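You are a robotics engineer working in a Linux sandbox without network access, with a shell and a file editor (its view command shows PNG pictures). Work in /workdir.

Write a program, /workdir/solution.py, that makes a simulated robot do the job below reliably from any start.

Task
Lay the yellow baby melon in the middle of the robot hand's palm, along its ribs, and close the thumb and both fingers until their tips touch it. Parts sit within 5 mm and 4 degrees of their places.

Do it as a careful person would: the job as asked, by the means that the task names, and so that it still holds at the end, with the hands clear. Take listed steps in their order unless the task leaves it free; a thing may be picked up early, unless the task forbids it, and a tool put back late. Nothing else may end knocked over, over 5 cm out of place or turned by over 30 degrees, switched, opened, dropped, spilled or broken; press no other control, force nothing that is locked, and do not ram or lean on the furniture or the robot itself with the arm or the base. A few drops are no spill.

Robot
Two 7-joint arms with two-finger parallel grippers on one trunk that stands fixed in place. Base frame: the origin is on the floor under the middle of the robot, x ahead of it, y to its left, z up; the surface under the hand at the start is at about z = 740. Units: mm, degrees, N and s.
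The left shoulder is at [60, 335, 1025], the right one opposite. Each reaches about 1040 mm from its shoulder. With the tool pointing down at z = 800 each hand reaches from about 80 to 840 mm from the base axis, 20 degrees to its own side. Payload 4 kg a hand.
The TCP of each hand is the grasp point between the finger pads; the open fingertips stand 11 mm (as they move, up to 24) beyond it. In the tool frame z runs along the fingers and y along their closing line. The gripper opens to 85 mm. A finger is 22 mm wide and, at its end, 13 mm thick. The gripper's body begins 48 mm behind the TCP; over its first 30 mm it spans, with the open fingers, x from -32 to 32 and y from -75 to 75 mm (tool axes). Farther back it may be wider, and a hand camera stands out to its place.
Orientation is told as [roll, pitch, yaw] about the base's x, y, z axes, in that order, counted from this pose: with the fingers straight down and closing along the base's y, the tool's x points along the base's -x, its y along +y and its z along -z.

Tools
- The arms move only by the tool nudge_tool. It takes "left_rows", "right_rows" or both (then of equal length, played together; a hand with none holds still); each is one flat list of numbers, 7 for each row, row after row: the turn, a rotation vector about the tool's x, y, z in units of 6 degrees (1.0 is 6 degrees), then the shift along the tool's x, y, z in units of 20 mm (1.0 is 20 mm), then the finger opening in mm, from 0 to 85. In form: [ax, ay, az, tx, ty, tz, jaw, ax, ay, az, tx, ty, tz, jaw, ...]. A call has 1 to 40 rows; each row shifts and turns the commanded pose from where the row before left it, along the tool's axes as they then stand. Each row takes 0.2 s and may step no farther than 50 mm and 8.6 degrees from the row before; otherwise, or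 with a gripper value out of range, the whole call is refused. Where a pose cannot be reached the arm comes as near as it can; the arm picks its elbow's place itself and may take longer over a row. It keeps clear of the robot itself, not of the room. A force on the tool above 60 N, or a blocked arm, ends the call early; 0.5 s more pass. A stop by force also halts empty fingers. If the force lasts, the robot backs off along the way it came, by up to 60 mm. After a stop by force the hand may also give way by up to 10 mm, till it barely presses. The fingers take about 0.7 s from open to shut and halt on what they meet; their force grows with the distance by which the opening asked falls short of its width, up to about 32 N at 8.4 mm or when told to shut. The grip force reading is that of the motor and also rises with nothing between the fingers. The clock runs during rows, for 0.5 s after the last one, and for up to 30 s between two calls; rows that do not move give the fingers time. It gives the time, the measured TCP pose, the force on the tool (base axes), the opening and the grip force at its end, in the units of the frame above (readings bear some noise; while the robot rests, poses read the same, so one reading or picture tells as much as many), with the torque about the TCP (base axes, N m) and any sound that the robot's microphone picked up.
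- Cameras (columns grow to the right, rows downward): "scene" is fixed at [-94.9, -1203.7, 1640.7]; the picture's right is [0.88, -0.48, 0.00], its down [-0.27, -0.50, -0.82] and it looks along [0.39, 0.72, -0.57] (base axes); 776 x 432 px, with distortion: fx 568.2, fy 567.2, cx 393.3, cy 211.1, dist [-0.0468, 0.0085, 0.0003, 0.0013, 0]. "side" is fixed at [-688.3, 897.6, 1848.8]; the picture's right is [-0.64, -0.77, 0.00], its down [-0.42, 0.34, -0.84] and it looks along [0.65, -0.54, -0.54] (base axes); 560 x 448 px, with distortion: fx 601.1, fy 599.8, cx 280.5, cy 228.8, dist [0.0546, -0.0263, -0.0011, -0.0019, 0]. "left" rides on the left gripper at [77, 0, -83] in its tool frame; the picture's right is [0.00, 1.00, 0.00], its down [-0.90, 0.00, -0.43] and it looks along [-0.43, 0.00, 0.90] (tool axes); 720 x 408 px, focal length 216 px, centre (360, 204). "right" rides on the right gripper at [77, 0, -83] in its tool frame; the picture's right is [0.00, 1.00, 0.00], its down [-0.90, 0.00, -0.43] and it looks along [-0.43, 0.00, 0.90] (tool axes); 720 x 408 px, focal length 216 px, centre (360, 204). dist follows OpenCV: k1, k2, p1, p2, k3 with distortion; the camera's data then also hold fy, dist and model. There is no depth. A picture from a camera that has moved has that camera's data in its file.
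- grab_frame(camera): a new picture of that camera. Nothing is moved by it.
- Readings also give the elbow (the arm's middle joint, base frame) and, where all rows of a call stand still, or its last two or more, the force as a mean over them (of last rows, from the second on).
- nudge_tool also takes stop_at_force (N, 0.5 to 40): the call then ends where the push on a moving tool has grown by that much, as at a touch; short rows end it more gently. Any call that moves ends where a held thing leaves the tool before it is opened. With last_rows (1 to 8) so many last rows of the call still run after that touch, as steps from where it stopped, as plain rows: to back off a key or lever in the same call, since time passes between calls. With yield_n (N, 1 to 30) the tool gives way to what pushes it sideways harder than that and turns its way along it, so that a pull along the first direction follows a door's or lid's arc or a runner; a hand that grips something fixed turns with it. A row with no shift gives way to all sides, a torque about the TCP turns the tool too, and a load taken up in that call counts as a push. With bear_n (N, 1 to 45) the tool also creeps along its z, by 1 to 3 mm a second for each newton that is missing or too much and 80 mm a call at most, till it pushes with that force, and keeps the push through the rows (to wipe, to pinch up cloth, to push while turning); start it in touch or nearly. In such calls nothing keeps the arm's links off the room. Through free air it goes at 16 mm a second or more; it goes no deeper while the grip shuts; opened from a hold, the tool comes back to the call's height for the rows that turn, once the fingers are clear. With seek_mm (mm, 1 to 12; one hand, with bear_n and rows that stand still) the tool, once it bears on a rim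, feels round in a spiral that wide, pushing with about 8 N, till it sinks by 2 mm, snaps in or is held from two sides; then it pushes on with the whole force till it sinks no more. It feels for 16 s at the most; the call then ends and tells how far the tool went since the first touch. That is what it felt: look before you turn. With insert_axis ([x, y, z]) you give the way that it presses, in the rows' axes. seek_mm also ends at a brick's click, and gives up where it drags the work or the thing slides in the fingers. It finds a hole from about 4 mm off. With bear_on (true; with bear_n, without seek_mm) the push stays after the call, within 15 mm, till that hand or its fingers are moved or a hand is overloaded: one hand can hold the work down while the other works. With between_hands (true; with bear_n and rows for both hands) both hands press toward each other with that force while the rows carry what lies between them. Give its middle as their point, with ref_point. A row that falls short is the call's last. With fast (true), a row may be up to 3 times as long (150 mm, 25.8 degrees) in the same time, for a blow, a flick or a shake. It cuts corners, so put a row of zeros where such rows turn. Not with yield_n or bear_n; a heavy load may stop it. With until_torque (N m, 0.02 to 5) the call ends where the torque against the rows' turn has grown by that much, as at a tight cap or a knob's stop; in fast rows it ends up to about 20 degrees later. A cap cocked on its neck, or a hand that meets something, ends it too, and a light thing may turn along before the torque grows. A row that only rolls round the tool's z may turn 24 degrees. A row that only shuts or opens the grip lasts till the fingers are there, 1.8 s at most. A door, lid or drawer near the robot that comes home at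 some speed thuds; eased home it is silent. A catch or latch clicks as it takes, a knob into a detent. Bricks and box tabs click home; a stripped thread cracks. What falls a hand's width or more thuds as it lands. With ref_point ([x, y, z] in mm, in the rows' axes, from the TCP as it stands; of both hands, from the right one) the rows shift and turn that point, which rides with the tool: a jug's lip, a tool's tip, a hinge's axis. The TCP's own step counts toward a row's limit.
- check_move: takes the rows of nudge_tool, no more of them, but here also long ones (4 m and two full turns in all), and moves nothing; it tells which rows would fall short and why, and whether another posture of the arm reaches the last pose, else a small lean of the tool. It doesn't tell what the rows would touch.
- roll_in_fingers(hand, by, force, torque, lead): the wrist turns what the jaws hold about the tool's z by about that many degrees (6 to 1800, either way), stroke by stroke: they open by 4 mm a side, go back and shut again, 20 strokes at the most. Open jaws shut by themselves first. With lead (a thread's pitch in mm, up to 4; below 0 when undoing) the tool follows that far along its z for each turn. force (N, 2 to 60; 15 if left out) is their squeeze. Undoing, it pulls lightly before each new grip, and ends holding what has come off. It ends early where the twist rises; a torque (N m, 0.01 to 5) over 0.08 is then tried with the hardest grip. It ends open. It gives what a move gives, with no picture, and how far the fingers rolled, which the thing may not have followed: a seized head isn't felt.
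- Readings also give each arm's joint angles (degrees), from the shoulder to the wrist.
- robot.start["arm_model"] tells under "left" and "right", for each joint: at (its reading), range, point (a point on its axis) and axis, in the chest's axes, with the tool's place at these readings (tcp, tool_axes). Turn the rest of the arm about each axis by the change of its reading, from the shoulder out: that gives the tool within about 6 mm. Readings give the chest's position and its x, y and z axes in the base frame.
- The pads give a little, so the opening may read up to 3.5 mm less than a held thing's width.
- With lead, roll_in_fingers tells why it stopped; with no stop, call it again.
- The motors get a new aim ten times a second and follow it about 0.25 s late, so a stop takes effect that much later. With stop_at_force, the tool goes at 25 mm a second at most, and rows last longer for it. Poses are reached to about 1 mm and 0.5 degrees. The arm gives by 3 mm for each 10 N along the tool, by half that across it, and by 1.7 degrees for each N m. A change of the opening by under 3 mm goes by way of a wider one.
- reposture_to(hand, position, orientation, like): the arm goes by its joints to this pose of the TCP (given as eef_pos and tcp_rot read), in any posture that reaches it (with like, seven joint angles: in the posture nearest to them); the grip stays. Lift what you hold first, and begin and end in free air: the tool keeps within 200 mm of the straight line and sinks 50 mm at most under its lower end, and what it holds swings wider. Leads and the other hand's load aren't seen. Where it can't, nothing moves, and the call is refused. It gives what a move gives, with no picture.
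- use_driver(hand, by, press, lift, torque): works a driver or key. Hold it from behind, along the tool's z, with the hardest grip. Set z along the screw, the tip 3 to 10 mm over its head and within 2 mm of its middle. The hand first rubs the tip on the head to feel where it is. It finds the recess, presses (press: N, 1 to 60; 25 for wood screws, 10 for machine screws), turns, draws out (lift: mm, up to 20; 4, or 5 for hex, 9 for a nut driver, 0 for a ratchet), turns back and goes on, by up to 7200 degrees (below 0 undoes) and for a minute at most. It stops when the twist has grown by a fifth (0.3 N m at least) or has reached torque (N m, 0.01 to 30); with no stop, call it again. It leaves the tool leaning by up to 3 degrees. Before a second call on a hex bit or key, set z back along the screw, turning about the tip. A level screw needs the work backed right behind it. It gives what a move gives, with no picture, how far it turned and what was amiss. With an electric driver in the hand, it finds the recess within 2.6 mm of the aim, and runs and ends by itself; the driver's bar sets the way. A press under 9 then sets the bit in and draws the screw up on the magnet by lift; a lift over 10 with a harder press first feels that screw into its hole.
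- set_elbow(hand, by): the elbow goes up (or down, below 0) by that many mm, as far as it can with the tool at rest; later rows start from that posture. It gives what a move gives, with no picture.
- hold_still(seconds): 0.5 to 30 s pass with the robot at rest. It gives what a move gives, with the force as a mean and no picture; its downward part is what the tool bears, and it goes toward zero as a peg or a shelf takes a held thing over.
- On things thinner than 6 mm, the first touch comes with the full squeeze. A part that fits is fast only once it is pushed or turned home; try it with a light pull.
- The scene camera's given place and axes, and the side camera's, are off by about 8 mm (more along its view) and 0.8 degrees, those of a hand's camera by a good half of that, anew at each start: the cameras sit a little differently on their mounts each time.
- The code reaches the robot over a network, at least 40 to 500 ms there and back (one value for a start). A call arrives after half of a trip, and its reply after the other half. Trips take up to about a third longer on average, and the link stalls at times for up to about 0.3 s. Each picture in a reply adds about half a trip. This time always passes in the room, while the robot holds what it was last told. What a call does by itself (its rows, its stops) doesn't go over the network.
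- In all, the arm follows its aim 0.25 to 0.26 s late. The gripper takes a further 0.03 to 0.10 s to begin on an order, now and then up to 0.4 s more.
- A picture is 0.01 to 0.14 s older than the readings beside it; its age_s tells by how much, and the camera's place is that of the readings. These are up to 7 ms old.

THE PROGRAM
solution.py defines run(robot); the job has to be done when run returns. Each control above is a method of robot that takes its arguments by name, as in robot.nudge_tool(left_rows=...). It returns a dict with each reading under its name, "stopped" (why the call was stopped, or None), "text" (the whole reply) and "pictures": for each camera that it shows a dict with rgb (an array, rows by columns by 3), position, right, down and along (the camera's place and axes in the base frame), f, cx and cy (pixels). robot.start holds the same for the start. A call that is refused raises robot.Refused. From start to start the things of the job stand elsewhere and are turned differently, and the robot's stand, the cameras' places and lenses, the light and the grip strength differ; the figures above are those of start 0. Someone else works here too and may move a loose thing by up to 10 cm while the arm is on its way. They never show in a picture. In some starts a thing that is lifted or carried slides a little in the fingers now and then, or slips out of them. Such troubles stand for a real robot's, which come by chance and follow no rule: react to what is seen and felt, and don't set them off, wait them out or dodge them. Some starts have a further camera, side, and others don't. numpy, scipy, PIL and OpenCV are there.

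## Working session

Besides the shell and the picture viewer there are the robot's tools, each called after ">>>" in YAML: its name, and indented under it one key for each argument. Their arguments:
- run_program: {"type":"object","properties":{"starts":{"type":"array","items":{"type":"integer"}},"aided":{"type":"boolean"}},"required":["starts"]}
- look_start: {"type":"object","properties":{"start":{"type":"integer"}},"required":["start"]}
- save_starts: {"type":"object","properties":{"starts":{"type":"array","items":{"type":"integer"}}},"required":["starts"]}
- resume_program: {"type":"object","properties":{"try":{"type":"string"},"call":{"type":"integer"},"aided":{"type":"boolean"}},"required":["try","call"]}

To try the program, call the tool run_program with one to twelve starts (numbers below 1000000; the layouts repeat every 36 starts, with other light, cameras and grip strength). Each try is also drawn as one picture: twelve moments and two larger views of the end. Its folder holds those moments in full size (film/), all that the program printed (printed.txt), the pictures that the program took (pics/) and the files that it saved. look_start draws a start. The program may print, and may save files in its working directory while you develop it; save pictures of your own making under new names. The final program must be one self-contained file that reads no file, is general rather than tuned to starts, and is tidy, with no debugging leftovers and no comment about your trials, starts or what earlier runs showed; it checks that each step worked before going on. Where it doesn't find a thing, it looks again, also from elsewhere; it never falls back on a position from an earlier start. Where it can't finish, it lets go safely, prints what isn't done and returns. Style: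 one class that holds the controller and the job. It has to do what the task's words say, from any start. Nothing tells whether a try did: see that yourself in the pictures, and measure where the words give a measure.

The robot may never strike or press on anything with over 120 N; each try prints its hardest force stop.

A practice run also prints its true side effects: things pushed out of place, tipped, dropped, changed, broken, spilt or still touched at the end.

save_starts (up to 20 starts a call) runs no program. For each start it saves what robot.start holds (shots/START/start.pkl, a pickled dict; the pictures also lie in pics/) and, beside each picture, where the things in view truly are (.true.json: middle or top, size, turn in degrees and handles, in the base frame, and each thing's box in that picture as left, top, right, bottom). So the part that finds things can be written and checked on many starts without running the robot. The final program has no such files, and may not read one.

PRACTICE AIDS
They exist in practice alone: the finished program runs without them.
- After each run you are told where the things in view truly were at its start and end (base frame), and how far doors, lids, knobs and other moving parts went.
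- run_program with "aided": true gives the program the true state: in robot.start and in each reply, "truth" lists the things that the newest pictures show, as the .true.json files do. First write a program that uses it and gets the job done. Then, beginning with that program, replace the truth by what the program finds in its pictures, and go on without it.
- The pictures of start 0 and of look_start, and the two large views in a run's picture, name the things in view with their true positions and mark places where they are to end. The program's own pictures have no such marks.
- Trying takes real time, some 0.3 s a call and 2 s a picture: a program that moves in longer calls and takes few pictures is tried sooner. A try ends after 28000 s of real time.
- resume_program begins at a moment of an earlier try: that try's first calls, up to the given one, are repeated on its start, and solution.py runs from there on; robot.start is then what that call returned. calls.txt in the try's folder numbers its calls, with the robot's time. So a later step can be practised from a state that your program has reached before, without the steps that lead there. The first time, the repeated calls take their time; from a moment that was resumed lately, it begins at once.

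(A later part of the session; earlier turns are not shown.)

```bash
cd /workdir; wc -l main.py; cat main.py
```

```text
866 main.py
"""Lay the baby melon in the robot hand's palm, then close the thumb and both fingers on it.

Lengths are in mm and angles in degrees. A pose is (position, rotation matrix), a way is a list of
poses. The "rig" is the robot hand on its plate: its frame lies on the table under the middle of the
palm, with x along the ribs and y toward the thumb. A "digit" is its thumb or one of its fingers.
"""
from itertools import chain, product

import cv2
import numpy as np
from numpy.linalg import norm
from scipy.ndimage import map_coordinates, maximum_filter1d
from scipy.optimize import least_squares
from scipy.spatial.transform import Rotation

HANDS = ("left", "right")
UP = np.array([0.0, 0.0, 1.0])
POINTING_DOWN = np.diag([-1.0, 1.0, -1.0])
TABLE = 740.0
WIDE, READY, SHUT = 85.0, 72.0, 0.0

MELON_HALF, MELON_RADIUS, MELON_POWER = 40.2, 26.5, 1.55
PAD, PLATE = (41.5, 27.0, 83.0), (60.0, 74.0, 9.0)
SEAT = np.array([0.0, 0.0, 111.0])
DIGITS = {"thumb": (0.0, 1), "front finger": (-17.5, -1), "back finger": (17.5, -1)}
TIP_RADIUS = 12.0
TRAVEL_ROOM = 20.0
WRIST_TO_TCP = 310.0


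class MelonJob:
    """Controller, perception and steps of the job."""

    def __init__(self, robot):
        self.robot = robot
        self.state = robot.start
        self.jaw = dict.fromkeys(HANDS, WIDE)
        self.mounts = {}
        self.hand = None
        self.rig = None
        self.leaflet = None
        self.melon = None
        self.grip = None
        self.angles = dict.fromkeys(DIGITS, 0.0)
        self.undone = ["lay the melon in the palm"] + [f"close the {name}" for name in DIGITS]
        self.joints = robot.start["arm_model"]
        self.first_views = [self.view(name, picture) for name, picture in robot.start["pictures"].items()]

    # Geometry

    @staticmethod
    def turn(vector):
        return Rotation.from_rotvec(vector, degrees=True).as_matrix()

    @staticmethod
    def direction(azimuth, elevation=0.0):
        a, e = np.radians([azimuth, elevation])
        return np.array([np.cos(a) * np.cos(e), np.sin(a) * np.cos(e), np.sin(e)])

    def attitude(self, heading, up=UP):
        """Tool rotation with this heading whose wrist lies in the direction `up` from the TCP."""
        up = up / norm(up)
        axis = np.cross(UP, up)
        swing = axis / max(norm(axis), 1e-9) * np.degrees(np.arctan2(norm(axis), up[2]))
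        return self.turn(swing) @ self.turn(heading * UP) @ POINTING_DOWN

    def heading(self, rotation):
        twist = self.attitude(0, -rotation[:, 2]).T @ rotation
        return np.degrees(np.arctan2(twist[0, 1], twist[0, 0]))

    def to_world(self, place, points):
        return place[:3] + np.asarray(points) @ self.turn(place[3] * UP).T

    def to_local(self, place, points):
        return (points - place[:3]) @ self.turn(place[3] * UP)

    def digit(self, name, angle):
        """Pivot, knuckle and middle of the tip in the rig's frame."""
        x, side = DIGITS[name]
        pivot = np.array([x, side * 46.0, 76.0])
        knuckle = pivot + 41 * self.direction(side * 90, angle)
        return pivot, knuckle, knuckle + 38 * self.direction(side * 90, angle + 60)

    @staticmethod
    def box_distance(points, low, high):
        excess = np.maximum(np.array(low) - points, points - np.array(high))
        return norm(np.maximum(excess, 0), axis=-1) + np.minimum(excess.max(-1), 0)

    @staticmethod
    def rod_distance(points, a, b, radius):
        along = np.clip((points - a) @ (b - a) / ((b - a) @ (b - a)), 0, 1)
        return norm(points - a - along[..., None] * (b - a), axis=-1) - radius

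    def rig_distance(self, points):
        """Distance to the rig of points in its frame."""
        boxes = [((-60, -74, 0), PLATE), ((-38, -38, 0), (38, 38, 55)), ((-44, -31, 55), (44, 31, 83))]
        rods = []
        for name, angle in self.angles.items():
            pivot, knuckle, tip = self.digit(name, angle)
            boxes.append((pivot - [14, 14, 12], pivot + [14, 14, 11]))
            rods += [(pivot, knuckle, 13), (knuckle, tip, 13)]
        return np.min([self.box_distance(points, *box) for box in boxes]
                      + [self.rod_distance(points, *rod) for rod in rods], axis=0)

    def leaflet_distance(self, points):
        """Distance to the leaning leaflet, less a margin for its rough place."""
        if self.leaflet is None:
            return np.full(points.shape[:-1], np.inf)
        x, y, z = np.moveaxis(self.to_local(self.leaflet, points), -1, 0)
        return np.max([abs(x) - 210, z - 265, y - 97, 0.45 * z - 0.89 * (y + 96)], axis=0) - 15

    @staticmethod
    def gripper_balls(opening):
        """Balls (x, y, z, radius) in the tool frame that cover the gripper, its camera and the wrist."""
        y = opening / 2 + 7.5
        z = np.sqrt(57.5 ** 2 - (y - 13.2) ** 2) - 77.5
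        links = [((y - 1, z + 4), (y - 1, z + 38), 5, 6.5), ((y, z), (y + 18, z - 6.5), 6, 8),
                 ((y, z), (13, -77.5), 13, 7), ((69, -36), (69, -92), 6, 8)]
        balls = [(i * x, j * a, b, radius) for start, end, x, radius in links
                 for a, b in np.linspace(start, end, 6) for i in (-1, 1) for j in (-1, 1)]
        balls += [(0, 0, back, 46) for back in range(-92, -340, -30)]
        return np.array(balls + [(85, 0, -103, 32), (-45, 0, -88, 22), (55, 0, -175, 48)])

    def rooms(self, poses, balls, around_melon=False):
        """For each pose, the least room that the balls leave to the table and what stands on it."""
        points = np.array([position + balls[:, :3] @ rotation.T for position, rotation in poses])
        distances = [points[..., 2] - TABLE, self.leaflet_distance(points)]
        if self.rig is not None:
            distances.append(self.rig_distance(self.to_local(self.rig, points)))
        if around_melon and self.melon is not None:
            centre, axis = self.melon
            distances.append(self.rod_distance(points, centre - 14 * axis, centre + 14 * axis, 28))
        return (np.min(distances, axis=0) - balls[:, 3]).min(1)

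    def clearance(self, way, balls, around_melon=False):
        return self.rooms(way[:1] + self.steps(way[0], way[1:], 10, 4), balls, around_melon).min()

    @staticmethod
    def melon_balls(centre, axis):
        return np.array([[*(centre + along * axis), MELON_RADIUS] for along in (-14, 0, 14)])

    def tool_balls(self, hand):
        balls = self.gripper_balls(self.state[f"{hand}_opening"])
        if self.grip is not None and hand == self.hand:
            return np.vstack([balls, self.melon_balls(*self.grip["melon"])])
        return balls

    # Motion

    def pose(self, hand):
        angles = Rotation.from_euler("xyz", self.state[f"{hand}_tcp_rot"], degrees=True)
        return np.array(self.state[f"{hand}_eef_pos"], float), angles.as_matrix() @ POINTING_DOWN

    def shoulder(self, hand):
        return np.array(self.state["chest position"]) + self.joints[hand]["point"][1]

    def bearing(self, hand, point):
        x, y, _ = point - self.shoulder(hand)
        return np.degrees(np.arctan2(y, x))

    @staticmethod
    def wrist(pose):
        return pose[0] - WRIST_TO_TCP * pose[1][:, 2]

    def wrist_twist(self, hand, pose):
        """The wrist's turn out of the middle of its range at this pose."""
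        return (self.heading(pose[1]) - self.bearing(hand, self.wrist(pose))) % 360 - 180

    def stretch(self, hand, pose):
        """The distance from shoulder to wrist at this pose."""
        return norm(self.wrist(pose) - self.shoulder(hand))

    def steps(self, start, way, step, sweep):
        """The way, cut into shifts of at most `step` and turns of at most `sweep`."""
        poses = []
        for (p, a), (q, b) in zip([start] + way, way):
            vector = Rotation.from_matrix(a.T @ b).as_rotvec(degrees=True)
            count = int(np.ceil(max(1, norm(q - p) / step, norm(vector) / sweep)))
            poses += [(p + (q - p) * k / count, a @ self.turn(vector * k / count)) for k in range(1, count + 1)]
        return poses

    def rows(self, hand, start, poses):
        return [[*(Rotation.from_matrix(a.T @ b).as_rotvec(degrees=True) / 6), *(a.T @ (q - p) / 20), self.jaw[hand]]
                for (p, a), (q, b) in zip([start] + poses, poses)]

    def play(self, hand, rows, **guards):
        """Run the rows; False if they were stopped."""
        for first in range(0, len(rows), 40):
            flat = [float(number) for row in rows[first:first + 40] for number in row]
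            self.state = self.robot.nudge_tool(**{f"{hand}_rows": flat}, **guards)
            if self.state["stopped"]:
                return False
        return True

    def move(self, hand, way, step=30.0, start=None, still=0, **guards):
        """Follow the way; True if the tool arrived at its end."""
        start = start or self.pose(hand)
        rows = self.rows(hand, start, self.steps(start, way, step, 8))
        if not self.play(hand, rows + [[0] * 6 + [self.jaw[hand]]] * still, **guards):
            return False
        position, rotation = self.pose(hand)
        error = np.degrees(Rotation.from_matrix(rotation.T @ way[-1][1]).magnitude())
        return norm(position - way[-1][0]) < 10 and error < 4

    def set_jaw(self, hand, opening):
        if opening != self.jaw[hand]:
            self.jaw[hand] = opening
            self.play(hand, [[0] * 6 + [opening]] * 4)

    def reachable(self, hand, way):
        start = self.pose(hand)
        samples = way[::-(len(way) // 20 + 1)][::-1]
        rows = self.rows(hand, start, self.steps(start, samples, 500, 60))
        reply = self.robot.check_move(**{f"{hand}_rows": [float(number) for row in rows for number in row]})
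        return "would fall short" not in reply["text"]

    def route(self, hand, goal, height):
        """A way to the goal that crosses no lower than `height` and turns the wrist within its range."""
        start = self.pose(hand)
        ends = [np.r_[position[:2], max(position[2], TABLE + height)] for position, _ in (start, goal)]
        ups = [-start[1][:, 2], -goal[1][:, 2]]
        model = self.joints[hand]
        sense = -np.sign(np.dot(model["axis"][6], model["tool_axes"][2]))
        first, last = self.heading(start[1]), self.heading(goal[1])
        swing = (self.wrist_twist(hand, goal) - sense * self.state[f"{hand}_joint angles"][6]
                 + self.bearing(hand, self.wrist(goal)) - self.bearing(hand, self.wrist(start)))
        last += 360 * round((first + swing - last) / 360)
        shares = np.linspace(0, 1, 2 + int(abs(last - first) / 45))
        return [(ends[0] + k * (ends[1] - ends[0]),
                 self.attitude(first + k * (last - first), ups[0] + k * (ups[1] - ups[0]))) for k in shares] + [goal]

    def low_route(self, hand, goal):
        """A way to the goal that keeps a held thing low and rises only for what stands in between."""
        start, balls = self.pose(hand), self.tool_balls(hand)
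        line = self.steps(start, self.route(hand, goal, 0), 18, 7)
        heights = [self.from_above((np.r_[position[:2], TABLE], rotation), balls)[0][2] for position, rotation in line]
        heights = maximum_filter1d(np.maximum(heights, min(start[0][2], goal[0][2])), 3)
        heights = np.minimum(np.maximum.accumulate(heights), np.maximum.accumulate(heights[::-1])[::-1])
        return [(np.r_[position[:2], z], rotation) for (position, rotation), z in zip(line, heights)] + [goal]

    def travel(self, hand, ways):
        """Go to the beginning of the first way that is free and within reach, and return that way."""
        balls = self.tool_balls(hand)
        here = [self.pose(hand)]
        room = min(TRAVEL_ROOM, self.clearance(here, balls, True) - 1)
        for way in ways:
            if abs(self.wrist_twist(hand, way[0])) > 160 or min(self.stretch(hand, pose) for pose in way) < 280:
                continue
            paths = [self.route(hand, way[0], height) for height in (0, 200, 240, 330)]
            if self.grip is not None:
                paths.insert(0, self.low_route(hand, way[0]))
            path = next((path for path in paths if self.clearance(here + path, balls, True) > room), None)
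            if path and self.reachable(hand, path + way[1:]):
                if self.move(hand, path, step=35 if self.grip is None else 20):
                    return way
                if self.state["stopped"]:
                    return None
                here = [self.pose(hand)]
        return None

    def from_above(self, pose, balls, least=0.0):
        """The pose, raised by at least `least`, over which there is room to travel at any height."""
        poses = [(pose[0] + rise * UP, pose[1]) for rise in np.arange(least, 400, 6)]
        tight = np.flatnonzero(self.rooms(poses[:-1], balls, True) < TRAVEL_ROOM + 3)
        return poses[tight.max(initial=-1) + 1]

    def parking_pose(self, hand):
        shoulder = self.shoulder(hand)
        position = np.array([340.0, shoulder[1] + np.sign(shoulder[1]) * 140, TABLE + 360])
        return position, self.attitude(self.bearing(hand, position) + 180)

    def park(self, hand):
        goal = self.parking_pose(hand)
        if norm(self.pose(hand)[0] - goal[0]) > 20 and not self.travel(hand, [[goal]]):
            raise RuntimeError(f"the {hand} arm could not move out of the way")

    def make_room(self, hand):
        """Park the arm that is not to work."""
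        self.park(HANDS[1 - HANDS.index(hand)])

    def unwind(self, hand):
        """Bring the arm to its parking place with the elbow up and the wrist in the middle of its range."""
        position, rotation = self.pose(hand)
        self.move(hand, [(np.r_[min(position[0], 420), position[1], TABLE + 360], rotation)])
        position, rotation = self.parking_pose(hand)
        angles = Rotation.from_matrix(rotation @ POINTING_DOWN).as_euler("xyz", degrees=True)
        like = [self.bearing(hand, position) * self.joints[hand]["axis"][0][2], 0, 0, 95, 0, 85, 0]
        try:
            self.state = self.robot.reposture_to(hand=hand, position=position.tolist(), orientation=angles.tolist(),
                                                 like=[float(angle) for angle in like])
        except self.robot.Refused:
            self.park(hand)

    def strain(self, hand, *points):
        """How far the worst of the points is from the distance at which this arm works best."""
        return max(abs(norm((point - self.shoulder(hand))[:2]) - 470) for point in points)

    def better_hand(self, *points):
        return min(HANDS, key=lambda hand: self.strain(hand, *points))

    # Pictures

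    def view(self, name, picture):
        """A picture with its camera, the last row that the gripper leaves free and the table's colour."""
        view = {"name": name, "rgb": picture["rgb"].astype(np.float32), "origin": np.array(picture["position"], float),
                "axes": np.array([picture["right"], picture["down"], picture["along"]], float).T,
                "f": picture["f"], "middle": np.array([picture["cx"], picture["cy"]]) - 0.5,
< truncated lines 310-571 >
...= np.sqrt(np.log1p(miss ** 2))
            return np.r_[np.where(miss > 0, hidden, miss / (1 + miss ** 2) ** 0.25), np.arctan(x[4] / 10) * 3]

        starts = [(yaw, 0) for yaw in range(0, 360, 60)] + [(0, 80)]
        best = min((least_squares(residuals, np.r_[spot, start]) for start in starts), key=lambda fit: fit.cost).x
        centre, axis = best[:3], self.direction(*best[3:])
        if (abs(self.shortfall(planes, centre, axis)) < 1.4).mean() < 0.6 or centre[2] < TABLE + MELON_RADIUS - 10:
            return None
        return centre, axis if abs(axis[2]) > 0.12 else self.direction(best[3])

    def measure_melon(self, spot):
        """Look at the spot from close by and follow the melon till it is measured; False if it is not there."""
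        for _ in range(4):
            hand = self.better_hand(spot, self.rig[:3])
            if self.strain(self.hand, spot) > 200 and hand != self.hand:
                if hand in self.mounts or self.measure_rig(hand):
                    self.hand = hand
            views = self.look_around(self.hand, spot)
            spots = [place for view in views[::-1] for _, place in self.sightings(view)]
            if not spots:
                return False
            nearest = min(norm(place - spot) for place in spots)
            seen = next(place for place in spots if norm(place - spot) < nearest + 100)
            self.melon = self.fit_melon(views, seen)
            if self.melon is not None and norm(self.melon[0] - spot) < 40:
                self.angles = {name: self.digit_angle(views, name) for name in DIGITS} if self.in_palm() else self.angles
                return True
            spot = seen if self.melon is None else self.melon[0]
        return False

    def find_melon(self, views, hint=None):
        """Measure the melon: first at the hint, then where the pictures or a survey of the table show it."""
        if hint is not None and self.measure_melon(hint):
            return
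        for group in chain([views], ([view] for view in self.survey())):
            spots = sorted((spot for view in group for spot in self.sightings(view)), key=lambda spot: spot[0])
            if any(self.measure_melon(place) for doubt, place in spots[:2] if doubt < 0.9):
                return
        raise RuntimeError("the melon was not found")

    def still_there(self):
        """Whether a new picture shows the melon where it was measured: a shift shows on two opposite sides."""
        misses = self.shortfall(self.tangent_planes(self.look(self.hand), self.melon[0]), *self.melon)
        if len(misses) == 0:
            return False
        return np.minimum(-misses, np.roll(misses, len(misses) // 2)).max() < 3.5 and abs(np.median(misses)) < 3.5

    def in_palm(self):
        return norm(self.to_local(self.rig, self.melon[0]) - SEAT) < 25

    def seated(self, shift, turn):
        """Whether the melon lies in the middle of the palm and along the ribs, within these limits."""
        centre, axis = self.melon
        x, y, z = self.to_local(self.rig, centre) - SEAT
        along, across, rise = abs(axis @ self.turn(self.rig[3] * UP))
        return np.hypot(x, y) < shift and abs(z) < 6 and np.degrees(np.arctan2(across, along)) < turn and rise < 0.17

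    def gap(self, name):
        """The distance between the digit's tip and the melon."""
        centre, axis = self.melon
        tip = self.to_world(self.rig, self.digit(name, self.angles[name])[2])
        normals = np.array([self.direction(a, e) for a in range(0, 360, 4) for e in range(-20, 90, 3)])
        return (normals @ (tip - centre) - self.melon_reach(normals, axis)).max() - TIP_RADIUS

    # Laying the melon

    def grasps(self):
        """Ways down to a grip across the melon that keep clear of everything else, the best first."""
        centre, axis = self.melon
        ready, holding = self.gripper_balls(READY), self.gripper_balls(2 * MELON_RADIUS)
        side = np.cross(UP, axis) / norm(np.cross(UP, axis))
        rated = []
        for toward, flip, lean, shift in product((1, -1), (1, -1), (0, 15, 25, 35, 45, 55, 65), (0, 8, 16)):
            up = self.turn(side * toward * lean) @ np.cross(axis, side)
            if up[2] < 0.4 or (lean > 45 and shift == 0):
                continue
            rotation = np.column_stack([np.cross(flip * side, -up), flip * side, -up])
            position = centre + toward * shift * axis + 3 * UP
            lowest = (position[2] + holding[:48, :3] @ rotation[2] - holding[:48, 3]).min()
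            position[2] += np.clip(self.rig[2] + 10 - lowest, 0, 6)
            melon = self.melon_balls(rotation.T @ (centre - position), rotation.T @ axis)
            way = [(position + 90 * up, rotation), (position, rotation)]
            way.insert(0, self.from_above(way[0], np.vstack([ready, melon])))
            lifted = [way[0], way[1], (position + 12 * up, rotation)]
            room = min(self.clearance(way, ready), self.clearance(way, holding), self.clearance(lifted, melon) + 4)
            if room > 2.5:
                twist = max(0, abs(self.wrist_twist(self.hand, way[0])) - 90)
                camera_below = max(0, -rotation[2, 0])
                rated.append((lean / 10 + shift / 5 + max(0, 9 - room) + twist / 100 + 2 * camera_below, way))
        return [way for _, way in sorted(rated, key=lambda entry: entry[0])[:12]]

    def holding(self):
        return 42 < self.state[f"{self.hand}_opening"] < 62

    def back_out(self, hand, way):
        """Return to the beginning of a way that the tool is somewhere along."""
        height = self.pose(hand)[0][2]
        return self.move(hand, [pose for pose in way[:0:-1] if pose[0][2] > height] + way[:1], step=12)

    def way_out(self, hand, way):
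        """The way back from the end of this one, as far as the first pose with room around and above it."""
        poses, balls = [], self.tool_balls(hand)
        for pose in self.steps(way[-1], way[-2::-1], 8, 8):
            poses.append(pose)
            if self.from_above(pose, balls)[0][2] <= pose[0][2]:
                break
        return poses

    def pick(self):
        """Grip the melon and lift it; False if it has moved or is not in the fingers."""
        hand = self.hand
        ways = self.grasps()
        self.set_jaw(hand, READY)
        way = self.travel(hand, ways)
        if way is None:
            raise RuntimeError("there is no free way to grip the melon")
        if not (self.move(hand, way[:2], step=8, stop_at_force=8) and self.still_there()
                and self.move(hand, way[1:], step=5, stop_at_force=4) and self.still_there()):
            self.back_out(hand, way)
            return False
        centre, axis = self.melon
        position, rotation = self.pose(hand)
        self.set_jaw(hand, SHUT)
        if not self.holding():
            self.set_jaw(hand, READY)
            self.back_out(hand, way)
            return False
        centre, axis = rotation.T @ (centre - position) * [1, 0, 1], rotation.T @ axis * [1, 0, 1]
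        self.grip = {"melon": (centre, axis / norm(axis)), "way": way}
        self.melon = None
        self.move(hand, self.way_out(hand, way))
        return self.holding()

    def set_down(self, pose):
        """Lower the held melon toward the pose till it rests, open the fingers and draw back along them."""
        hand = self.hand
        position, rotation = pose
        if self.move(hand, [(position + 24 * UP, rotation)], step=5, stop_at_force=5):
            self.move(hand, [(position + 22 * UP, rotation)], step=2)
        heights = []
        while self.holding() and len(heights) < 4:
            self.move(hand, [(position - 10 * UP, rotation)], step=1, stop_at_force=3)
            heights.append(self.pose(hand)[0][2] - position[2])
            if heights[-1] < 3 or (len(heights) > 1 and heights[-2] - heights[-1] < 1.5):
                break
        self.grip = None
        self.set_jaw(hand, READY)
        self.move(hand, [(self.pose(hand)[0] - 90 * rotation[:, 2], rotation)], step=10)

    def lay(self):
        """Carry the melon to the palm and lay it there; False if it was lost on the way."""
        hand = self.hand
        centre, axis = self.grip["melon"]
        held = np.column_stack([axis, [0, 1, 0], np.cross(axis, [0, 1, 0])])
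        held *= [1, 1, 1] if held[2, 2] < 0 else [-1, 1, -1]
        balls = self.tool_balls(hand)
        ways = []
        for yaw in (self.rig[3], self.rig[3] + 180):
            rotation = self.turn(yaw * UP) @ held.T
            goal = (self.to_world(self.rig, SEAT) - rotation @ centre, rotation)
            ways.append([self.from_above(goal, balls, 24), goal])
        ways.sort(key=lambda way: abs(self.wrist_twist(hand, way[0])) - 500 * way[0][1][0, 2])
        way = self.travel(hand, ways)
        if not self.holding():
            return False
        if way is None:
            raise RuntimeError("there is no free way to the palm")
        self.set_down(way[-1])
        return True

    def seat_melon(self):
        """Pick and lay the melon till it is seen to lie right."""
        self.find_melon(self.first_views)
        for attempt in range(12):
            if self.seated(*((3.0, 2.8) if attempt < 5 else (3.8, 3.3))):
                return
            spot = self.melon[0]
            if self.pick() and self.lay():
                spot = self.to_world(self.rig, SEAT)
            elif self.grip is not None:
                self.grip = None
                position, rotation = self.pose(self.hand)
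                spot = np.r_[position[:2], TABLE + MELON_RADIUS]
                self.move(self.hand, [(np.r_[position[:2], max(position[2], TABLE + 190)], rotation)], step=10, still=8)
            self.melon = None
            self.find_melon([], spot)
        raise RuntimeError("the melon does not lie right")

    # Closing the digits

    def push_pose(self, name, angle, heading, gap=0.0):
        """Pose at which the shut gripper's end meets the back of the digit's tip.

        Toward the end the contact creeps outward along the tip, so that friction cannot wedge it.
        """
        side = DIGITS[name][1]
        lean = max(0.0, 40 - angle * 40 / 45)
        along = np.interp(angle, (62, 90), (33, 41)) * self.direction(side * 90, angle + 60)
        contact = self.digit(name, angle)[1] + along + (TIP_RADIUS + gap) * self.direction(side * 90, angle - 30)
        up = self.direction(side * 90, 90 - lean)
        position = contact + 22 * up + 8 * self.direction(side * 90, -lean)
        return self.to_world(self.rig, position), self.turn(self.rig[3] * UP) @ self.attitude(heading, up)

    def close_digit(self, name):
        """Push the digit round till the melon stops it, and draw back."""
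        begin = max(0.0, self.angles[name] - 15)
        outward = self.direction(self.rig[3] + DIGITS[name][1] * 90)
        swept = np.append(np.arange(begin, 74, 3), 74)
        balls = self.gripper_balls(SHUT)
        ways = []
        for heading in (180, 0):
            behind = self.push_pose(name, begin, heading, 15)
            beside = (behind[0] + 25 * outward + 40 * UP, behind[1])
            ways.append([self.from_above(beside, balls), beside, behind]
                        + [self.push_pose(name, angle, heading) for angle in (begin, max(begin, 45), 90)])
        for hand in sorted(HANDS, key=lambda hand: self.stretch(hand, ways[0][2])):
            self.make_room(hand)
            self.set_jaw(hand, SHUT)
            way = self.travel(hand, ways)
            if way is not None:
                break
        else:
            raise RuntimeError(f"the {name} is out of reach")
        heading = 180 if way is ways[0] else 0
        self.move(hand, way[1:2], step=15)
        poses = [self.push_pose(name, angle, heading) for angle in swept]
        angle = swept[-1]
        if self.move(hand, way[2:3] + poses, step=5, stop_at_force=12):
            while angle < 92 and not self.resisted(hand, outward):
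                start = self.push_pose(name, angle, heading)
                angle += 1
                self.move(hand, [self.push_pose(name, angle, heading)], start=start, still=4)
        else:
            angle = swept[np.argmin([norm(pose[0] - self.pose(hand)[0]) for pose in poses])]
        self.angles[name] = angle
        position, rotation = self.pose(hand)
        clear = position - 14 * rotation[:, 2]
        self.move(hand, [(clear, rotation), self.from_above((clear + 15 * outward, rotation), balls, 10)], step=6)

    def resisted(self, hand, outward):
        """Whether the tool is pushed outward harder than a free digit would, by two readings."""
        first = np.dot(self.state[f"{hand}_contact_force"], outward)
        if first < 1.8:
            return False
        self.state = self.robot.hold_still(seconds=0.8)
        return (first + np.dot(self.state[f"{hand}_contact_force"], outward)) / 2 > 2.3

    def close_hand(self):
        """Close the thumb, then the fingers, till pictures show each tip on the melon."""
        apart = list(DIGITS)
        for _ in range(4):
            for name in apart:
                self.close_digit(name)
            if not self.measure_melon(self.to_world(self.rig, SEAT)) or not self.seated(4.5, 4):
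                self.undone.insert(0, "keep the melon in the middle of the palm")
                raise RuntimeError("the melon is not seen in its place")
            apart = [name for name in DIGITS if self.gap(name) > 2.5]
            self.undone = [f"close the {name}" for name in apart]
            if not apart:
                return
        raise RuntimeError("not every tip stays on the melon")

    # The job

    def withdraw(self):
        """Put down whatever is still held and take both hands away."""
        if self.grip is not None and self.holding():
            way = self.grip["way"]
            if self.travel(self.hand, [way]):
                self.move(self.hand, way[1:2], step=8, stop_at_force=8)
                self.set_down(way[-1])
            else:
                position, rotation = self.pose(self.hand)
                self.set_down((np.r_[position[:2], TABLE + MELON_RADIUS + 5], rotation))
        for hand in HANDS:
            self.park(hand)

    def run(self):
        try:
            self.find_leaflet()
            for hand in HANDS:
                self.unwind(hand)
            self.find_rig()
            self.seat_melon()
            self.undone.pop(0)
            self.close_hand()
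        except (RuntimeError, self.robot.Refused) as trouble:
            print(f"Stopped: {trouble}. Not done: {', '.join(self.undone)}.")
        try:
            self.withdraw()
        except (RuntimeError, self.robot.Refused) as trouble:
            print(f"The hands are not parked: {trouble}.")
        if not self.undone:
            print("The melon lies in the palm, and the thumb and both fingers touch it.")


def run(robot):
    MelonJob(robot).run()
```

```bash
cd /workdir; cat dev.py; cat ed.py; cat o1.py; cat o2.py; cat o3.py; ls; ls runs | tail -20
```

```text
import pickle, traceback
def run(robot):
    np.set_printoptions(suppress=True, precision=1, linewidth=200)
    log = open("log.txt", "w")
    def say(*a): print(*a, file=log, flush=True)
    T = {}
    def note(r):
        t = r.get("truth")
        if isinstance(t, dict): t = t["things"]
        for x in t or []: T[x["name"]] = x
    def tr():
        m = T.get("baby melon")
        return (m["centre"], m["yaw"], m["tilt"], [T.get("robot " + n, {}).get("now") for n in DIGITS]) if m else ""
    class Spy:
        Refused = robot.Refused
        start = robot.start
        n = 0; pics = 0
        def __getattr__(self, name):
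            f = getattr(robot, name)
            def call(**k):
                Spy.n += 1
                try: r = f(**k)
                except robot.Refused as e:
                    say("     REFUSED", name, e); raise
                note(r)
                if name == "check_move": say("     check", r["text"][:150])
                elif name == "grab_frame":
                    Spy.pics += 1
                    pic = dict(r["pictures"][k["camera"]]); pic.update(truth=r.get("truth"), cam=k["camera"], before={a: b for a, b in job.state.items() if a not in ("pictures", "truth")})
                    pickle.dump(pic, open("p%02d.pkl" % Spy.pics, "wb")); say("     pic", Spy.pics, tr())
                else:
                    h = k.get("hand") or ("left" if "left_rows" in k else "right" if "right_rows" in k else "")
                    if h: say("    ", Spy.n, "t", r["time"], h[0], len(k.get(h + "_rows", [])) // 7, r[h + "_eef_pos"], r[h + "_tcp_rot"], "F", r[h + "_contact_force"], "o", r[h + "_opening"], "j", [round(a) for a in r[h + "_joint angles"]], "e", round(r[h + "_elbow"][2]), (r["stopped"] or "")[:60], r.get("sound") or "", tr())
                    else: say("     hold", r["left_contact_force"], r["right_contact_force"])
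                return r
            return call
    note(robot.start)
    job = MelonJob(Spy())
    def wrap(name, show):
        f = getattr(job, name)
        def g(*a, **k):
            if show is None: say(name, *a)
            r = f(*a, **k)
            if show: say(name, "->", show(r))
            return r
        setattr(job, name, g)
    def mel(m): return None if m is None else (m[0], round(float(np.degrees(np.arctan2(m[1][1], m[1][0]))), 1), round(float(np.degrees(np.arcsin(m[1][2]))), 1))
    for n in ("pick", "lay", "close_digit", "withdraw", "survey"): wrap(n, None)
    wrap("fit_rig", lambda r: (r[0], r[1], round(r[2], 2)))
    wrap("fit_melon", mel); wrap("still_there", str); wrap("pick", str); wrap("lay", str)
    wrap("measure_melon", lambda r: (r, mel(job.melon), job.melon and job.to_local(job.rig, job.melon[0]), [float(a) for a in job.angles.values()]))
    wrap("gap", lambda r: round(float(r), 1))
    try: job.run()
    except Exception:
        traceback.print_exc(); say(traceback.format_exc())
    print("t", job.state["time"], "calls", Spy.n, "pics", Spy.pics)
s=open('main.py').read()
def rep(a,b):
    global s
    assert s.count(a)==1,(s.count(a),a)
    s=s.replace(a,b)
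def between(a,b,new):
    global s
    assert s.count(a)==1,(s.count(a),a)
    i=s.index(a); k=s.index(b,i)
    s=s[:i]+new+s[k:]
def save():
    open('main.py','w').write(s)
    open('solution.py','w').write(s+open('dev.py').read())
import pickle,time,types,sys,numpy as np
from t1 import truth
from main import *
np.set_printoptions(suppress=True,precision=2,linewidth=200)
def job(s):
    return MelonJob(types.SimpleNamespace(start=pickle.load(open(f'shots/{s}/start.pkl','rb'))))
if __name__=='__main__':
  for s in range(36):
    j=job(s); T=truth(s); t=time.time()
    sc=[]; o=j.search
    def w(*a):
        r=o(*a); sc.append(r); return r
    j.search=w
    j.find_leaflet(); L=T.get('leaflet')
    spots=sorted([(round(b,2),v['name'],(p-T['baby melon']['centre']).round().tolist()[:2]) for v in j.first_views for b,p in j.sightings(v)])
    print(s,round(sc[0][0],2),sc[0][1]-np.r_[L['centre'][:2],740,L['yaw']] if L else ('?',sc[0][1]),round(time.time()-t,1),spots)
from o1 import *
import glob
def views(j,fs,h):
    out=[]
    for f in fs:
        p=pickle.load(open(f,'rb')); j.state=p.get('before') or p['read']
        v=j.view(h,p); v['truth']={t['name']:t for t in p['truth'] or []}; out.append(v)
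    return out
if __name__=='__main__':
  for s in (3,4,8,13,17,22,31,35):
    j=job(s); V=views(j,sorted(glob.glob(f'runs/009_start{s}/p*.pkl'))[:8],'left'); T=truth(s)
    C=np.r_[np.array(T['robot thumb']['pivot'])-[0,46,76],0]; t=time.time()
    near=np.arange(-18,19,3); W=[V[i] for i in (0,1,3)]
    _,rig=j.search(W,*j.rig_pattern(),C[0]+7+near,C[1]-5+near,np.arange(-12,13)+4)
    r,m,sh=j.fit_rig(W,rig); j.rig=r; j.mounts['left']=m
    M=np.array(T['baby melon']['centre']); f=j.fit_melon(V[5:8],M+[5,5,0])
    print(s,rig-C,r-C,m,round(sh,2),round(time.time()-t,1),[j.digit_angle(W,n) for n in DIGITS],f and (f[0]-M,round((np.degrees(np.arctan2(f[1][1],f[1][0]))-T['baby melon']['yaw']+90)%180-90,1),round(f[1][2],2)))
  j=job(0); W=views(j,sorted(glob.glob('runs/004_start0/p*.pkl')),'right')
  j.rig,j.mounts['right'],sh=j.fit_rig(W,np.array([370,-120,740,0.])); print(j.rig,sh)
  for run in ('007','008'):
    V=views(j,sorted(glob.glob(f'runs/{run}_start0/p*.pkl'))[-2:],'right')
    j.melon=j.fit_melon(V,np.array([370,-120,851.])); j.angles={n:j.digit_angle(V,n) for n in DIGITS}
    print(j.melon,j.angles,[V[-1]['truth']['robot '+n]['now'] for n in DIGITS],V[-1]['truth']['baby melon'],j.melon and [j.gap(n) for n in DIGITS])
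from o1 import *
def plan(j,c,yaw):
    j.melon=(np.array(c,float),j.direction(yaw)); j.hand='left'
    W=j.grasps()
    if not W: return None
    w=W[0]; up=-w[-1][1][:,2]
    return round(np.degrees(np.arccos(min(1,up[2])))),(w[-1][0]-c).round().tolist(),round(j.heading(w[-1][1])),round(j.clearance(w,j.gripper_balls(72)),1),round(w[0][0][2]-740),len(W)
if __name__=='__main__':
  for s in range(36):
    j=job(s); T=truth(s); j.rig=np.r_[np.array(T['robot thumb']['pivot'])-[0,46,76],0]
    L=T.get('leaflet'); j.leaflet=np.r_[L['centre'][:2],740,L['yaw']] if L else None
    t=time.time(); m=T['baby melon']; print(s,np.array(m['centre'])-j.rig[:3],m['yaw'],plan(j,m['centre'],m['yaw']),round(time.time()-t,1))
ba.py
dev.py
ed.py
lib.py
main.py
main_v1.py
mel.py
mont.py
o1.py
o2.py
o3.py
o4.py
o5.py
o6.py
per.py
pf.sh
pics
runs
shots
shw.py
solution.py
start0
t1.py
t2.py
t3.py
t4.py
t5.py
t6.py
t7.py
t8.py
tab.py
v
zoom.py
012_start49
012_start51
012_start57
012_start60
012_start63
012_start66
012_start67
012_start70
013_start37
013_start39
013_start41
013_start43
013_start45
013_start46
013_start47
013_start48
013_start49
013_start50
013_start52
013_start53
```

```bash
cd /workdir; sed -n 303,575p main.py
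```

```text
    def view(self, name, picture):
        """A picture with its camera, the last row that the gripper leaves free and the table's colour."""
        view = {"name": name, "rgb": picture["rgb"].astype(np.float32), "origin": np.array(picture["position"], float),
                "axes": np.array([picture["right"], picture["down"], picture["along"]], float).T,
                "f": picture["f"], "middle": np.array([picture["cx"], picture["cy"]]) - 0.5,
                "last row": picture["rgb"].shape[0] - 2}
        if name in HANDS:
            position, rotation = self.pose(name)
            view["last row"] = self.project(view, position + rotation @ [12, 0, 16], np.zeros(6))[1]
        pixels = self.project(view, np.mgrid[260:720:15, -450:450:15, TABLE:TABLE + 1].reshape(3, -1).T)
        columns, rows = np.rint(pixels[self.inside(view, pixels)]).astype(int).T
        colours = view["rgb"][rows, columns] if len(rows) > 20 else view["rgb"][::8, ::8].reshape(-1, 3)
        view["table"] = np.median(colours[colours[:, 0] <= np.percentile(colours[:, 0], 70)], axis=0)
        return view

    def look(self, hand):
        return self.view(hand, self.robot.grab_frame(camera=hand)["pictures"][hand])

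    def camera(self, view, mount=None):
        """Place and axes of the camera, corrected by how it sits on its mount."""
        if mount is None:
            mount = self.mounts.get(view["name"], np.zeros(6))
        return view["origin"] + view["axes"] @ mount[3:], view["axes"] @ self.turn(mount[:3])

    def project(self, view, points, mount=None):
        origin, axes = self.camera(view, mount)
        seen = (points - origin) @ axes
        return view["f"] * seen[..., :2] / np.maximum(seen[..., 2:], 1e-3) + view["middle"]

    @staticmethod
    def inside(view, pixels):
        return ((pixels > 1) & (pixels < [view["rgb"].shape[1] - 2, view["last row"]])).all(-1)

    @staticmethod
    def sample(image, pixels):
        return map_coordinates(image, [pixels[..., 1], pixels[..., 0]], order=1, mode="nearest")

    def look_around(self, hand, target):
        """Pictures of the target from above and from two sides."""
        self.make_room(hand)
        self.set_jaw(hand, WIDE)
        bearing = self.bearing(hand, target)
        views = []
        for side in (-1, 0, 1) if self.wrist_twist(hand, self.pose(hand)) < 0 else (1, 0, -1):
            heading = bearing + 180 + 85 * side
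            ways = []
            for back, distance in product((0.2, 0.45, -0.15, 0.75, -0.45), (150, 190, 250)):
                up = UP - back * self.direction(bearing) + (-0.22 if side else 0.25) * self.direction(heading)
                ways.append([(target + distance * up / norm(up), self.attitude(heading, up))])
            if self.travel(hand, ways):
                views.append(self.look(hand))
        return views

    def survey(self):
        """Yield pictures of the table, strip by strip."""
        for y, x in product((100, 350, -150, -400), (400, 550)):
            spot = np.array([x, y, TABLE + 330.0])
            hand = self.better_hand(spot)
            self.make_room(hand)
            self.set_jaw(hand, WIDE)
            if self.travel(hand, [[(spot, self.attitude(heading))] for heading in (90, 270)]):
                yield self.look(hand)

    def search(self, views, bright, dark, xs, ys, yaws):
        """Score and place on the table at which a pattern of bright and dark points fits best."""
        pattern = np.array(bright + dark, float)
        weights = np.r_[np.full(len(bright), 0.5 / len(bright)), np.full(len(dark), -0.5 / len(dark))]
        grid = np.array(list(product(xs, ys, [TABLE])))
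        images = [cv2.GaussianBlur(np.clip(np.log((view["rgb"][..., 2] + 5) / (view["table"][2] + 5)) / 0.35 - 1.2,
                                           -1, 1), (0, 0), 2) for view in views]
        scores = np.zeros((len(yaws), len(grid)))
        for (k, yaw), (view, image) in product(enumerate(yaws), zip(views, images)):
            pixels = self.project(view, grid[:, None] + pattern @ self.turn(yaw * UP).T)
            seen = self.inside(view, pixels)
            pixels = np.rint(pixels * seen[..., None]).astype(int)
            scores[k] += (image[pixels[..., 1], pixels[..., 0]] * seen) @ weights
        k, cell = np.unravel_index(scores.argmax(), scores.shape)
        return scores.max(), np.r_[grid[cell], yaws[k]]

    # The leaflet and the rig

    def find_leaflet(self):
        """Note where the leaflet stands, so that the arms keep clear of it."""
        bright = [(x, -96 + z / 2, z) for x in (-195, -100, 0, 100, 195) for z in (15, 15, 125, 240)]
        dark = [(x, y, 0) for x in (-190, -95, 0, 95, 190) for y in (-115, -150)]
        dark += [(x, -96 + z / 2, z) for x in (-232, 232) for z in (0, 20, 40)]
        score, place = self.search(self.first_views, bright, dark, np.arange(300, 1000, 15), np.arange(-750, 750, 15),
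                                   np.arange(-180, 1, 6))
        self.leaflet = place if score > 0.8 else None

    def rig_pattern(self):
        bright = [(x, y, PAD[2]) for x in (-32, 0, 32) for y in (-19, 0, 19)]
        bright += [(x, y, PLATE[2]) for x in (-50, 50) for y in (-64, 64)]
        dark = [(x, y, 0) for x in (-78, 78) for y in (-60, 0, 60)] + [(x, y, 0) for x in (-50, 50) for y in (-95, 95)]
        dark += [(-23, 105, 110), (23, 105, 110), (-41, -105, 110), (41, -105, 110)]
        for x, side in DIGITS.values():
            bright += [(x, side * 71, 86)] + [(x, side * 105, 112)] * 2
            dark += [(x, side * 48, 86), (x, side * 90, 93), (x, side * 130, 110)]
        return bright, dark

    def rig_edges(self, view, rig, mount, slack):
        """Points on the outlines of pad and plate, with the pixels and normals of their edges in the picture."""
        outline = []
        for (x, y, z), side, k in product((PAD, PLATE), (-1, 1), np.linspace(-0.88, 0.88, 16)):
            outline += [(side * x, k * y, z, side, 0, 0), (k * x, side * y, z, 0, side, 0)]
        points, outward = np.hsplit(np.array(outline), 2)
        rays = self.to_local(rig, self.camera(view, mount)[0]) - points
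        rays /= norm(rays, axis=1, keepdims=True)
        unhidden = self.rig_distance(points[:, None] + rays[:, None] * np.arange(10, 160, 5.0)[:, None]).min(1) > 2
        pixels, along, beyond = (self.project(view, self.to_world(rig, points + offset), mount)
                                 for offset in (0, np.cross(outward, UP), outward))
        normals = (along - pixels)[:, ::-1] * [1, -1]
        normals *= (np.sign(np.sum(normals * (beyond - pixels), axis=1)) / norm(normals, axis=1))[:, None]
        seen = unhidden & self.inside(view, pixels)
        points, pixels, normals = points[seen], pixels[seen], normals[seen]

        offsets = np.arange(-26, 26.01, 0.125)
        grey = cv2.GaussianBlur(view["rgb"].min(2), (0, 0), 0.7)
        profiles = self.sample(grey, pixels[:, None] + offsets[:, None] * normals[:, None])
        falls, offsets = profiles[:, :-16] - profiles[:, 16:], offsets[8:-8]
        contrast = falls / (profiles[:, :-16] + 10)
        each = np.arange(len(points))
        shifts = np.array(list(product(range(-slack, slack + 1), repeat=2))) @ normals.T
        shift = shifts[np.maximum(contrast, 0)[each, np.searchsorted(offsets, shifts)].sum(1).argmax()]
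        away = abs(offsets - shift[:, None])
        best = np.where(away < 3, falls, -np.inf).argmax(1)
        found = (contrast[each, best] > 0.18) & (away[each, best] < 2.8)
        return points[found], (pixels + offsets[best, None] * normals)[found], normals[found], len(points)

    def fit_rig(self, views, rig):
        """Rig and camera mount that agree with the edges, and the share of the outline that they explain."""
        values = np.r_[rig, np.zeros(8)]
        for slack, scale in ((14, 1.5), (6, 0.7), (0, 0.4), (0, 0.4)):
            edges = [self.rig_edges(view, values[:4], values[4:10], slack) for view in views]

            def misses(x):
                return np.concatenate([
                    np.sum((self.project(view, self.to_world(x[:4], points), x[4:10]) - pixels) * normals, axis=1)
                    + np.where(points[:, 2] > PLATE[2], x[10], x[11])
                    for view, (points, pixels, normals, _) in zip(views, edges)])

            def residuals(x):
                miss = misses(x) / scale
                expected = np.r_[x[4:7] / 0.4, x[7:10] / 5, (x[2] - TABLE) / 2.5, x[10:] / 0.6]
                return np.r_[0.3 * miss / (1 + miss ** 2) ** 0.25, expected]

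            values = least_squares(residuals, values).x
        return values[:4], values[4:10], (abs(misses(values)) < 0.8).sum() / max(1, sum(edge[3] for edge in edges))

    def measure_rig(self, hand):
        """Measure the rig from close by, and with it how this hand's camera sits."""
        views = self.look_around(hand, self.to_world(self.rig, [0, 0, PAD[2]]))
        if len(views) < 2:
            return False
        x, y, _, yaw = self.rig
        near = np.arange(-18, 19, 3)
        _, rig = self.search(views, *self.rig_pattern(), x + near, y + near, yaw + np.arange(-12, 13))
        rig, mount, share = self.fit_rig(views, rig)
        if share > 0.6:
            self.rig, self.mounts[hand] = rig, mount
        return share > 0.6

    def find_rig(self):
        spots = [spot for view in self.first_views for spot in self.sightings(view)]
        melon = [min(spots, key=lambda spot: spot[0])[1]] if spots else []
        first = [view for view in self.first_views if view["name"] in HANDS]
        for views in chain([first], ([view] for view in self.survey())):
            score, rig = self.search(views, *self.rig_pattern(), np.arange(200, 760, 10), np.arange(-500, 510, 10),
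                                     np.arange(-180, 180, 10))
            if score > 0.45:
                self.rig = rig
                self.hand = self.better_hand(rig[:3], *melon)
                if self.measure_rig(self.hand):
                    return
        raise RuntimeError("the robot hand was not found")

    def digit_angle(self, views, name):
        """The angle at which the digit's round tip stands out best in the pictures."""
        angles = np.arange(0, 96.1, 0.5)
        _, knuckles, tips = np.moveaxis([self.digit(name, angle) for angle in angles], 1, 0)
        knuckles, tips = self.to_world(self.rig, knuckles), self.to_world(self.rig, tips)
        arc = np.radians(np.arange(-80, 81, 10))[:, None, None]
        scores = np.zeros(len(angles))
        for view in views:
            rays = tips - self.camera(view)[0]
            across = np.cross(rays, tips - knuckles)
            ahead = np.cross(across, rays)
            rim = (np.cos(arc) * ahead / norm(ahead, axis=1, keepdims=True)
                   + np.sin(arc) * across / norm(across, axis=1, keepdims=True))
            blue = np.log(cv2.GaussianBlur(view["rgb"][..., 2], (0, 0), 0.8) + 20)
            within, beyond = (self.sample(blue, self.project(view, tips + rim * (TIP_RADIUS + d))) for d in (-2, 2))
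            scores += np.clip(within - beyond, -0.2, 0.7).mean(0)
        angle = angles[scores.argmax()]
        return angle if angle > 20 else 0.0

    # The melon

    @staticmethod
    def yellow_blobs(view):
        """How yellow each pixel is, and the labels, boxes and middles of the clearly yellow patches."""
        red, green, blue = np.moveaxis(cv2.GaussianBlur(view["rgb"], (0, 0), 0.6), -1, 0)
        yellow = np.maximum(red - blue * float((view["table"][0] + 1) / (view["table"][2] + 1)), 0)
        mask = (yellow > 0.5 * red + 8) & (green > 0.45 * red) & (red > 1.3 * view["table"][0])
        mask = cv2.morphologyEx(mask.astype(np.uint8), cv2.MORPH_OPEN, np.ones((3, 3)))
        return (yellow, *cv2.connectedComponentsWithStats(mask)[1:])

    def sightings(self, view):
        """Yellow patches of the melon's size, as (doubt, place). A bright surround, as in print, raises doubt."""
        _, labels, boxes, middles = self.yellow_blobs(view)
        origin, axes = self.camera(view)
        spots = []
        for label in range(1, len(boxes)):
            ray = np.r_[(middles[label] - view["middle"]) / view["f"], 1]
            distance = view["f"] * np.sqrt(3400 * norm(ray) ** 3 / boxes[label, 4])
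            ray = axes @ ray / norm(ray)
            to_table = (TABLE + MELON_RADIUS - origin[2]) / min(ray[2], -0.1)
            spot = origin + ray * min(distance, to_table)
            on_rig = self.rig is not None and self.rig_distance(self.to_local(self.rig, spot)) < 50
            if not on_rig:
                spot = origin + ray * to_table
            within_reach = spot[0] > 150 and min(norm(spot - self.shoulder(hand)) for hand in HANDS) < 900
            behind_leaflet = self.leaflet_distance(np.linspace(origin, spot, 60)).min() < -12
            if 0.75 < distance / norm(spot - origin) < 1.9 and within_reach and not behind_leaflet:
                patch = (labels == label).astype(np.uint8)
                surround = cv2.dilate(patch, np.ones((15, 15))) > cv2.dilate(patch, np.ones((7, 7)))
                bright = (view["rgb"][surround][:, 0] > 1.7 * view["table"][0]).mean()
                spots.append((bright + norm(spot - origin) / 10000, spot))
        return spots

    def tangent_planes(self, view, spot):
        """Planes (normal, offset) through the camera that graze the yellow outline around the spot."""
        yellow, labels, boxes, middles = self.yellow_blobs(view)
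        origin, axes = self.camera(view)
        size = view["f"] * 50 / norm(spot - origin)
        near = (norm(middles - self.project(view, spot), axis=1) < size) & (boxes[:, 4] > 0.02 * size ** 2)
        mask = (near[labels] & (labels > 0)).astype(np.uint8)
        if not mask.any():
            return np.zeros((0, 4))
        level = cv2.dilate(yellow * mask, np.ones((5, 5)))
        share = np.where(level > 0, yellow / np.maximum(level, 1), 0).astype(np.float32)
        rows, columns = np.nonzero(cv2.resize(share, None, fx=3, fy=3) > 0.5)
        pixels = (np.c_[columns, rows] - 1) / 3 - view["middle"]
        outward = np.array([self.direction(angle)[:2] for angle in range(0, 360, 10)])
        normals = np.c_[outward, -(pixels @ outward.T).max(0) / view["f"]] @ axes.T
        normals /= norm(normals, axis=1, keepdims=True)
        return np.c_[normals, normals @ origin]

    @staticmethod
    def melon_reach(normals, axis):
        """How far the melon reaches from its middle in these directions."""
        along = np.minimum(abs(normals @ axis), 1)
        return ((MELON_HALF * along) ** MELON_POWER
                + (MELON_RADIUS * np.sqrt(1 - along ** 2)) ** MELON_POWER) ** (1 / MELON_POWER)

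    def shortfall(self, planes, centre, axis):
        """How far the outline stays inside that of a melon in this place."""
        return planes[:, :3] @ centre + self.melon_reach(planes[:, :3], axis) - planes[:, 3]

    def fit_melon(self, views, spot):
        """Middle and axis of the melon near the spot, or None."""
        planes = np.vstack([self.tangent_planes(view, spot) for view in views])
        if len(planes) < 72:
            return None

        def residuals(x):
            miss = self.shortfall(planes, x[:3], self.direction(*x[3:])) / 0.7
            hidden = np.sqrt(np.log1p(miss ** 2))
            return np.r_[np.where(miss > 0, hidden, miss / (1 + miss ** 2) ** 0.25), np.arctan(x[4] / 10) * 3]

        starts = [(yaw, 0) for yaw in range(0, 360, 60)] + [(0, 80)]
        best = min((least_squares(residuals, np.r_[spot, start]) for start in starts), key=lambda fit: fit.cost).x
        centre, axis = best[:3], self.direction(*best[3:])
        if (abs(self.shortfall(planes, centre, axis)) < 1.4).mean() < 0.6 or centre[2] < TABLE + MELON_RADIUS - 10:
```

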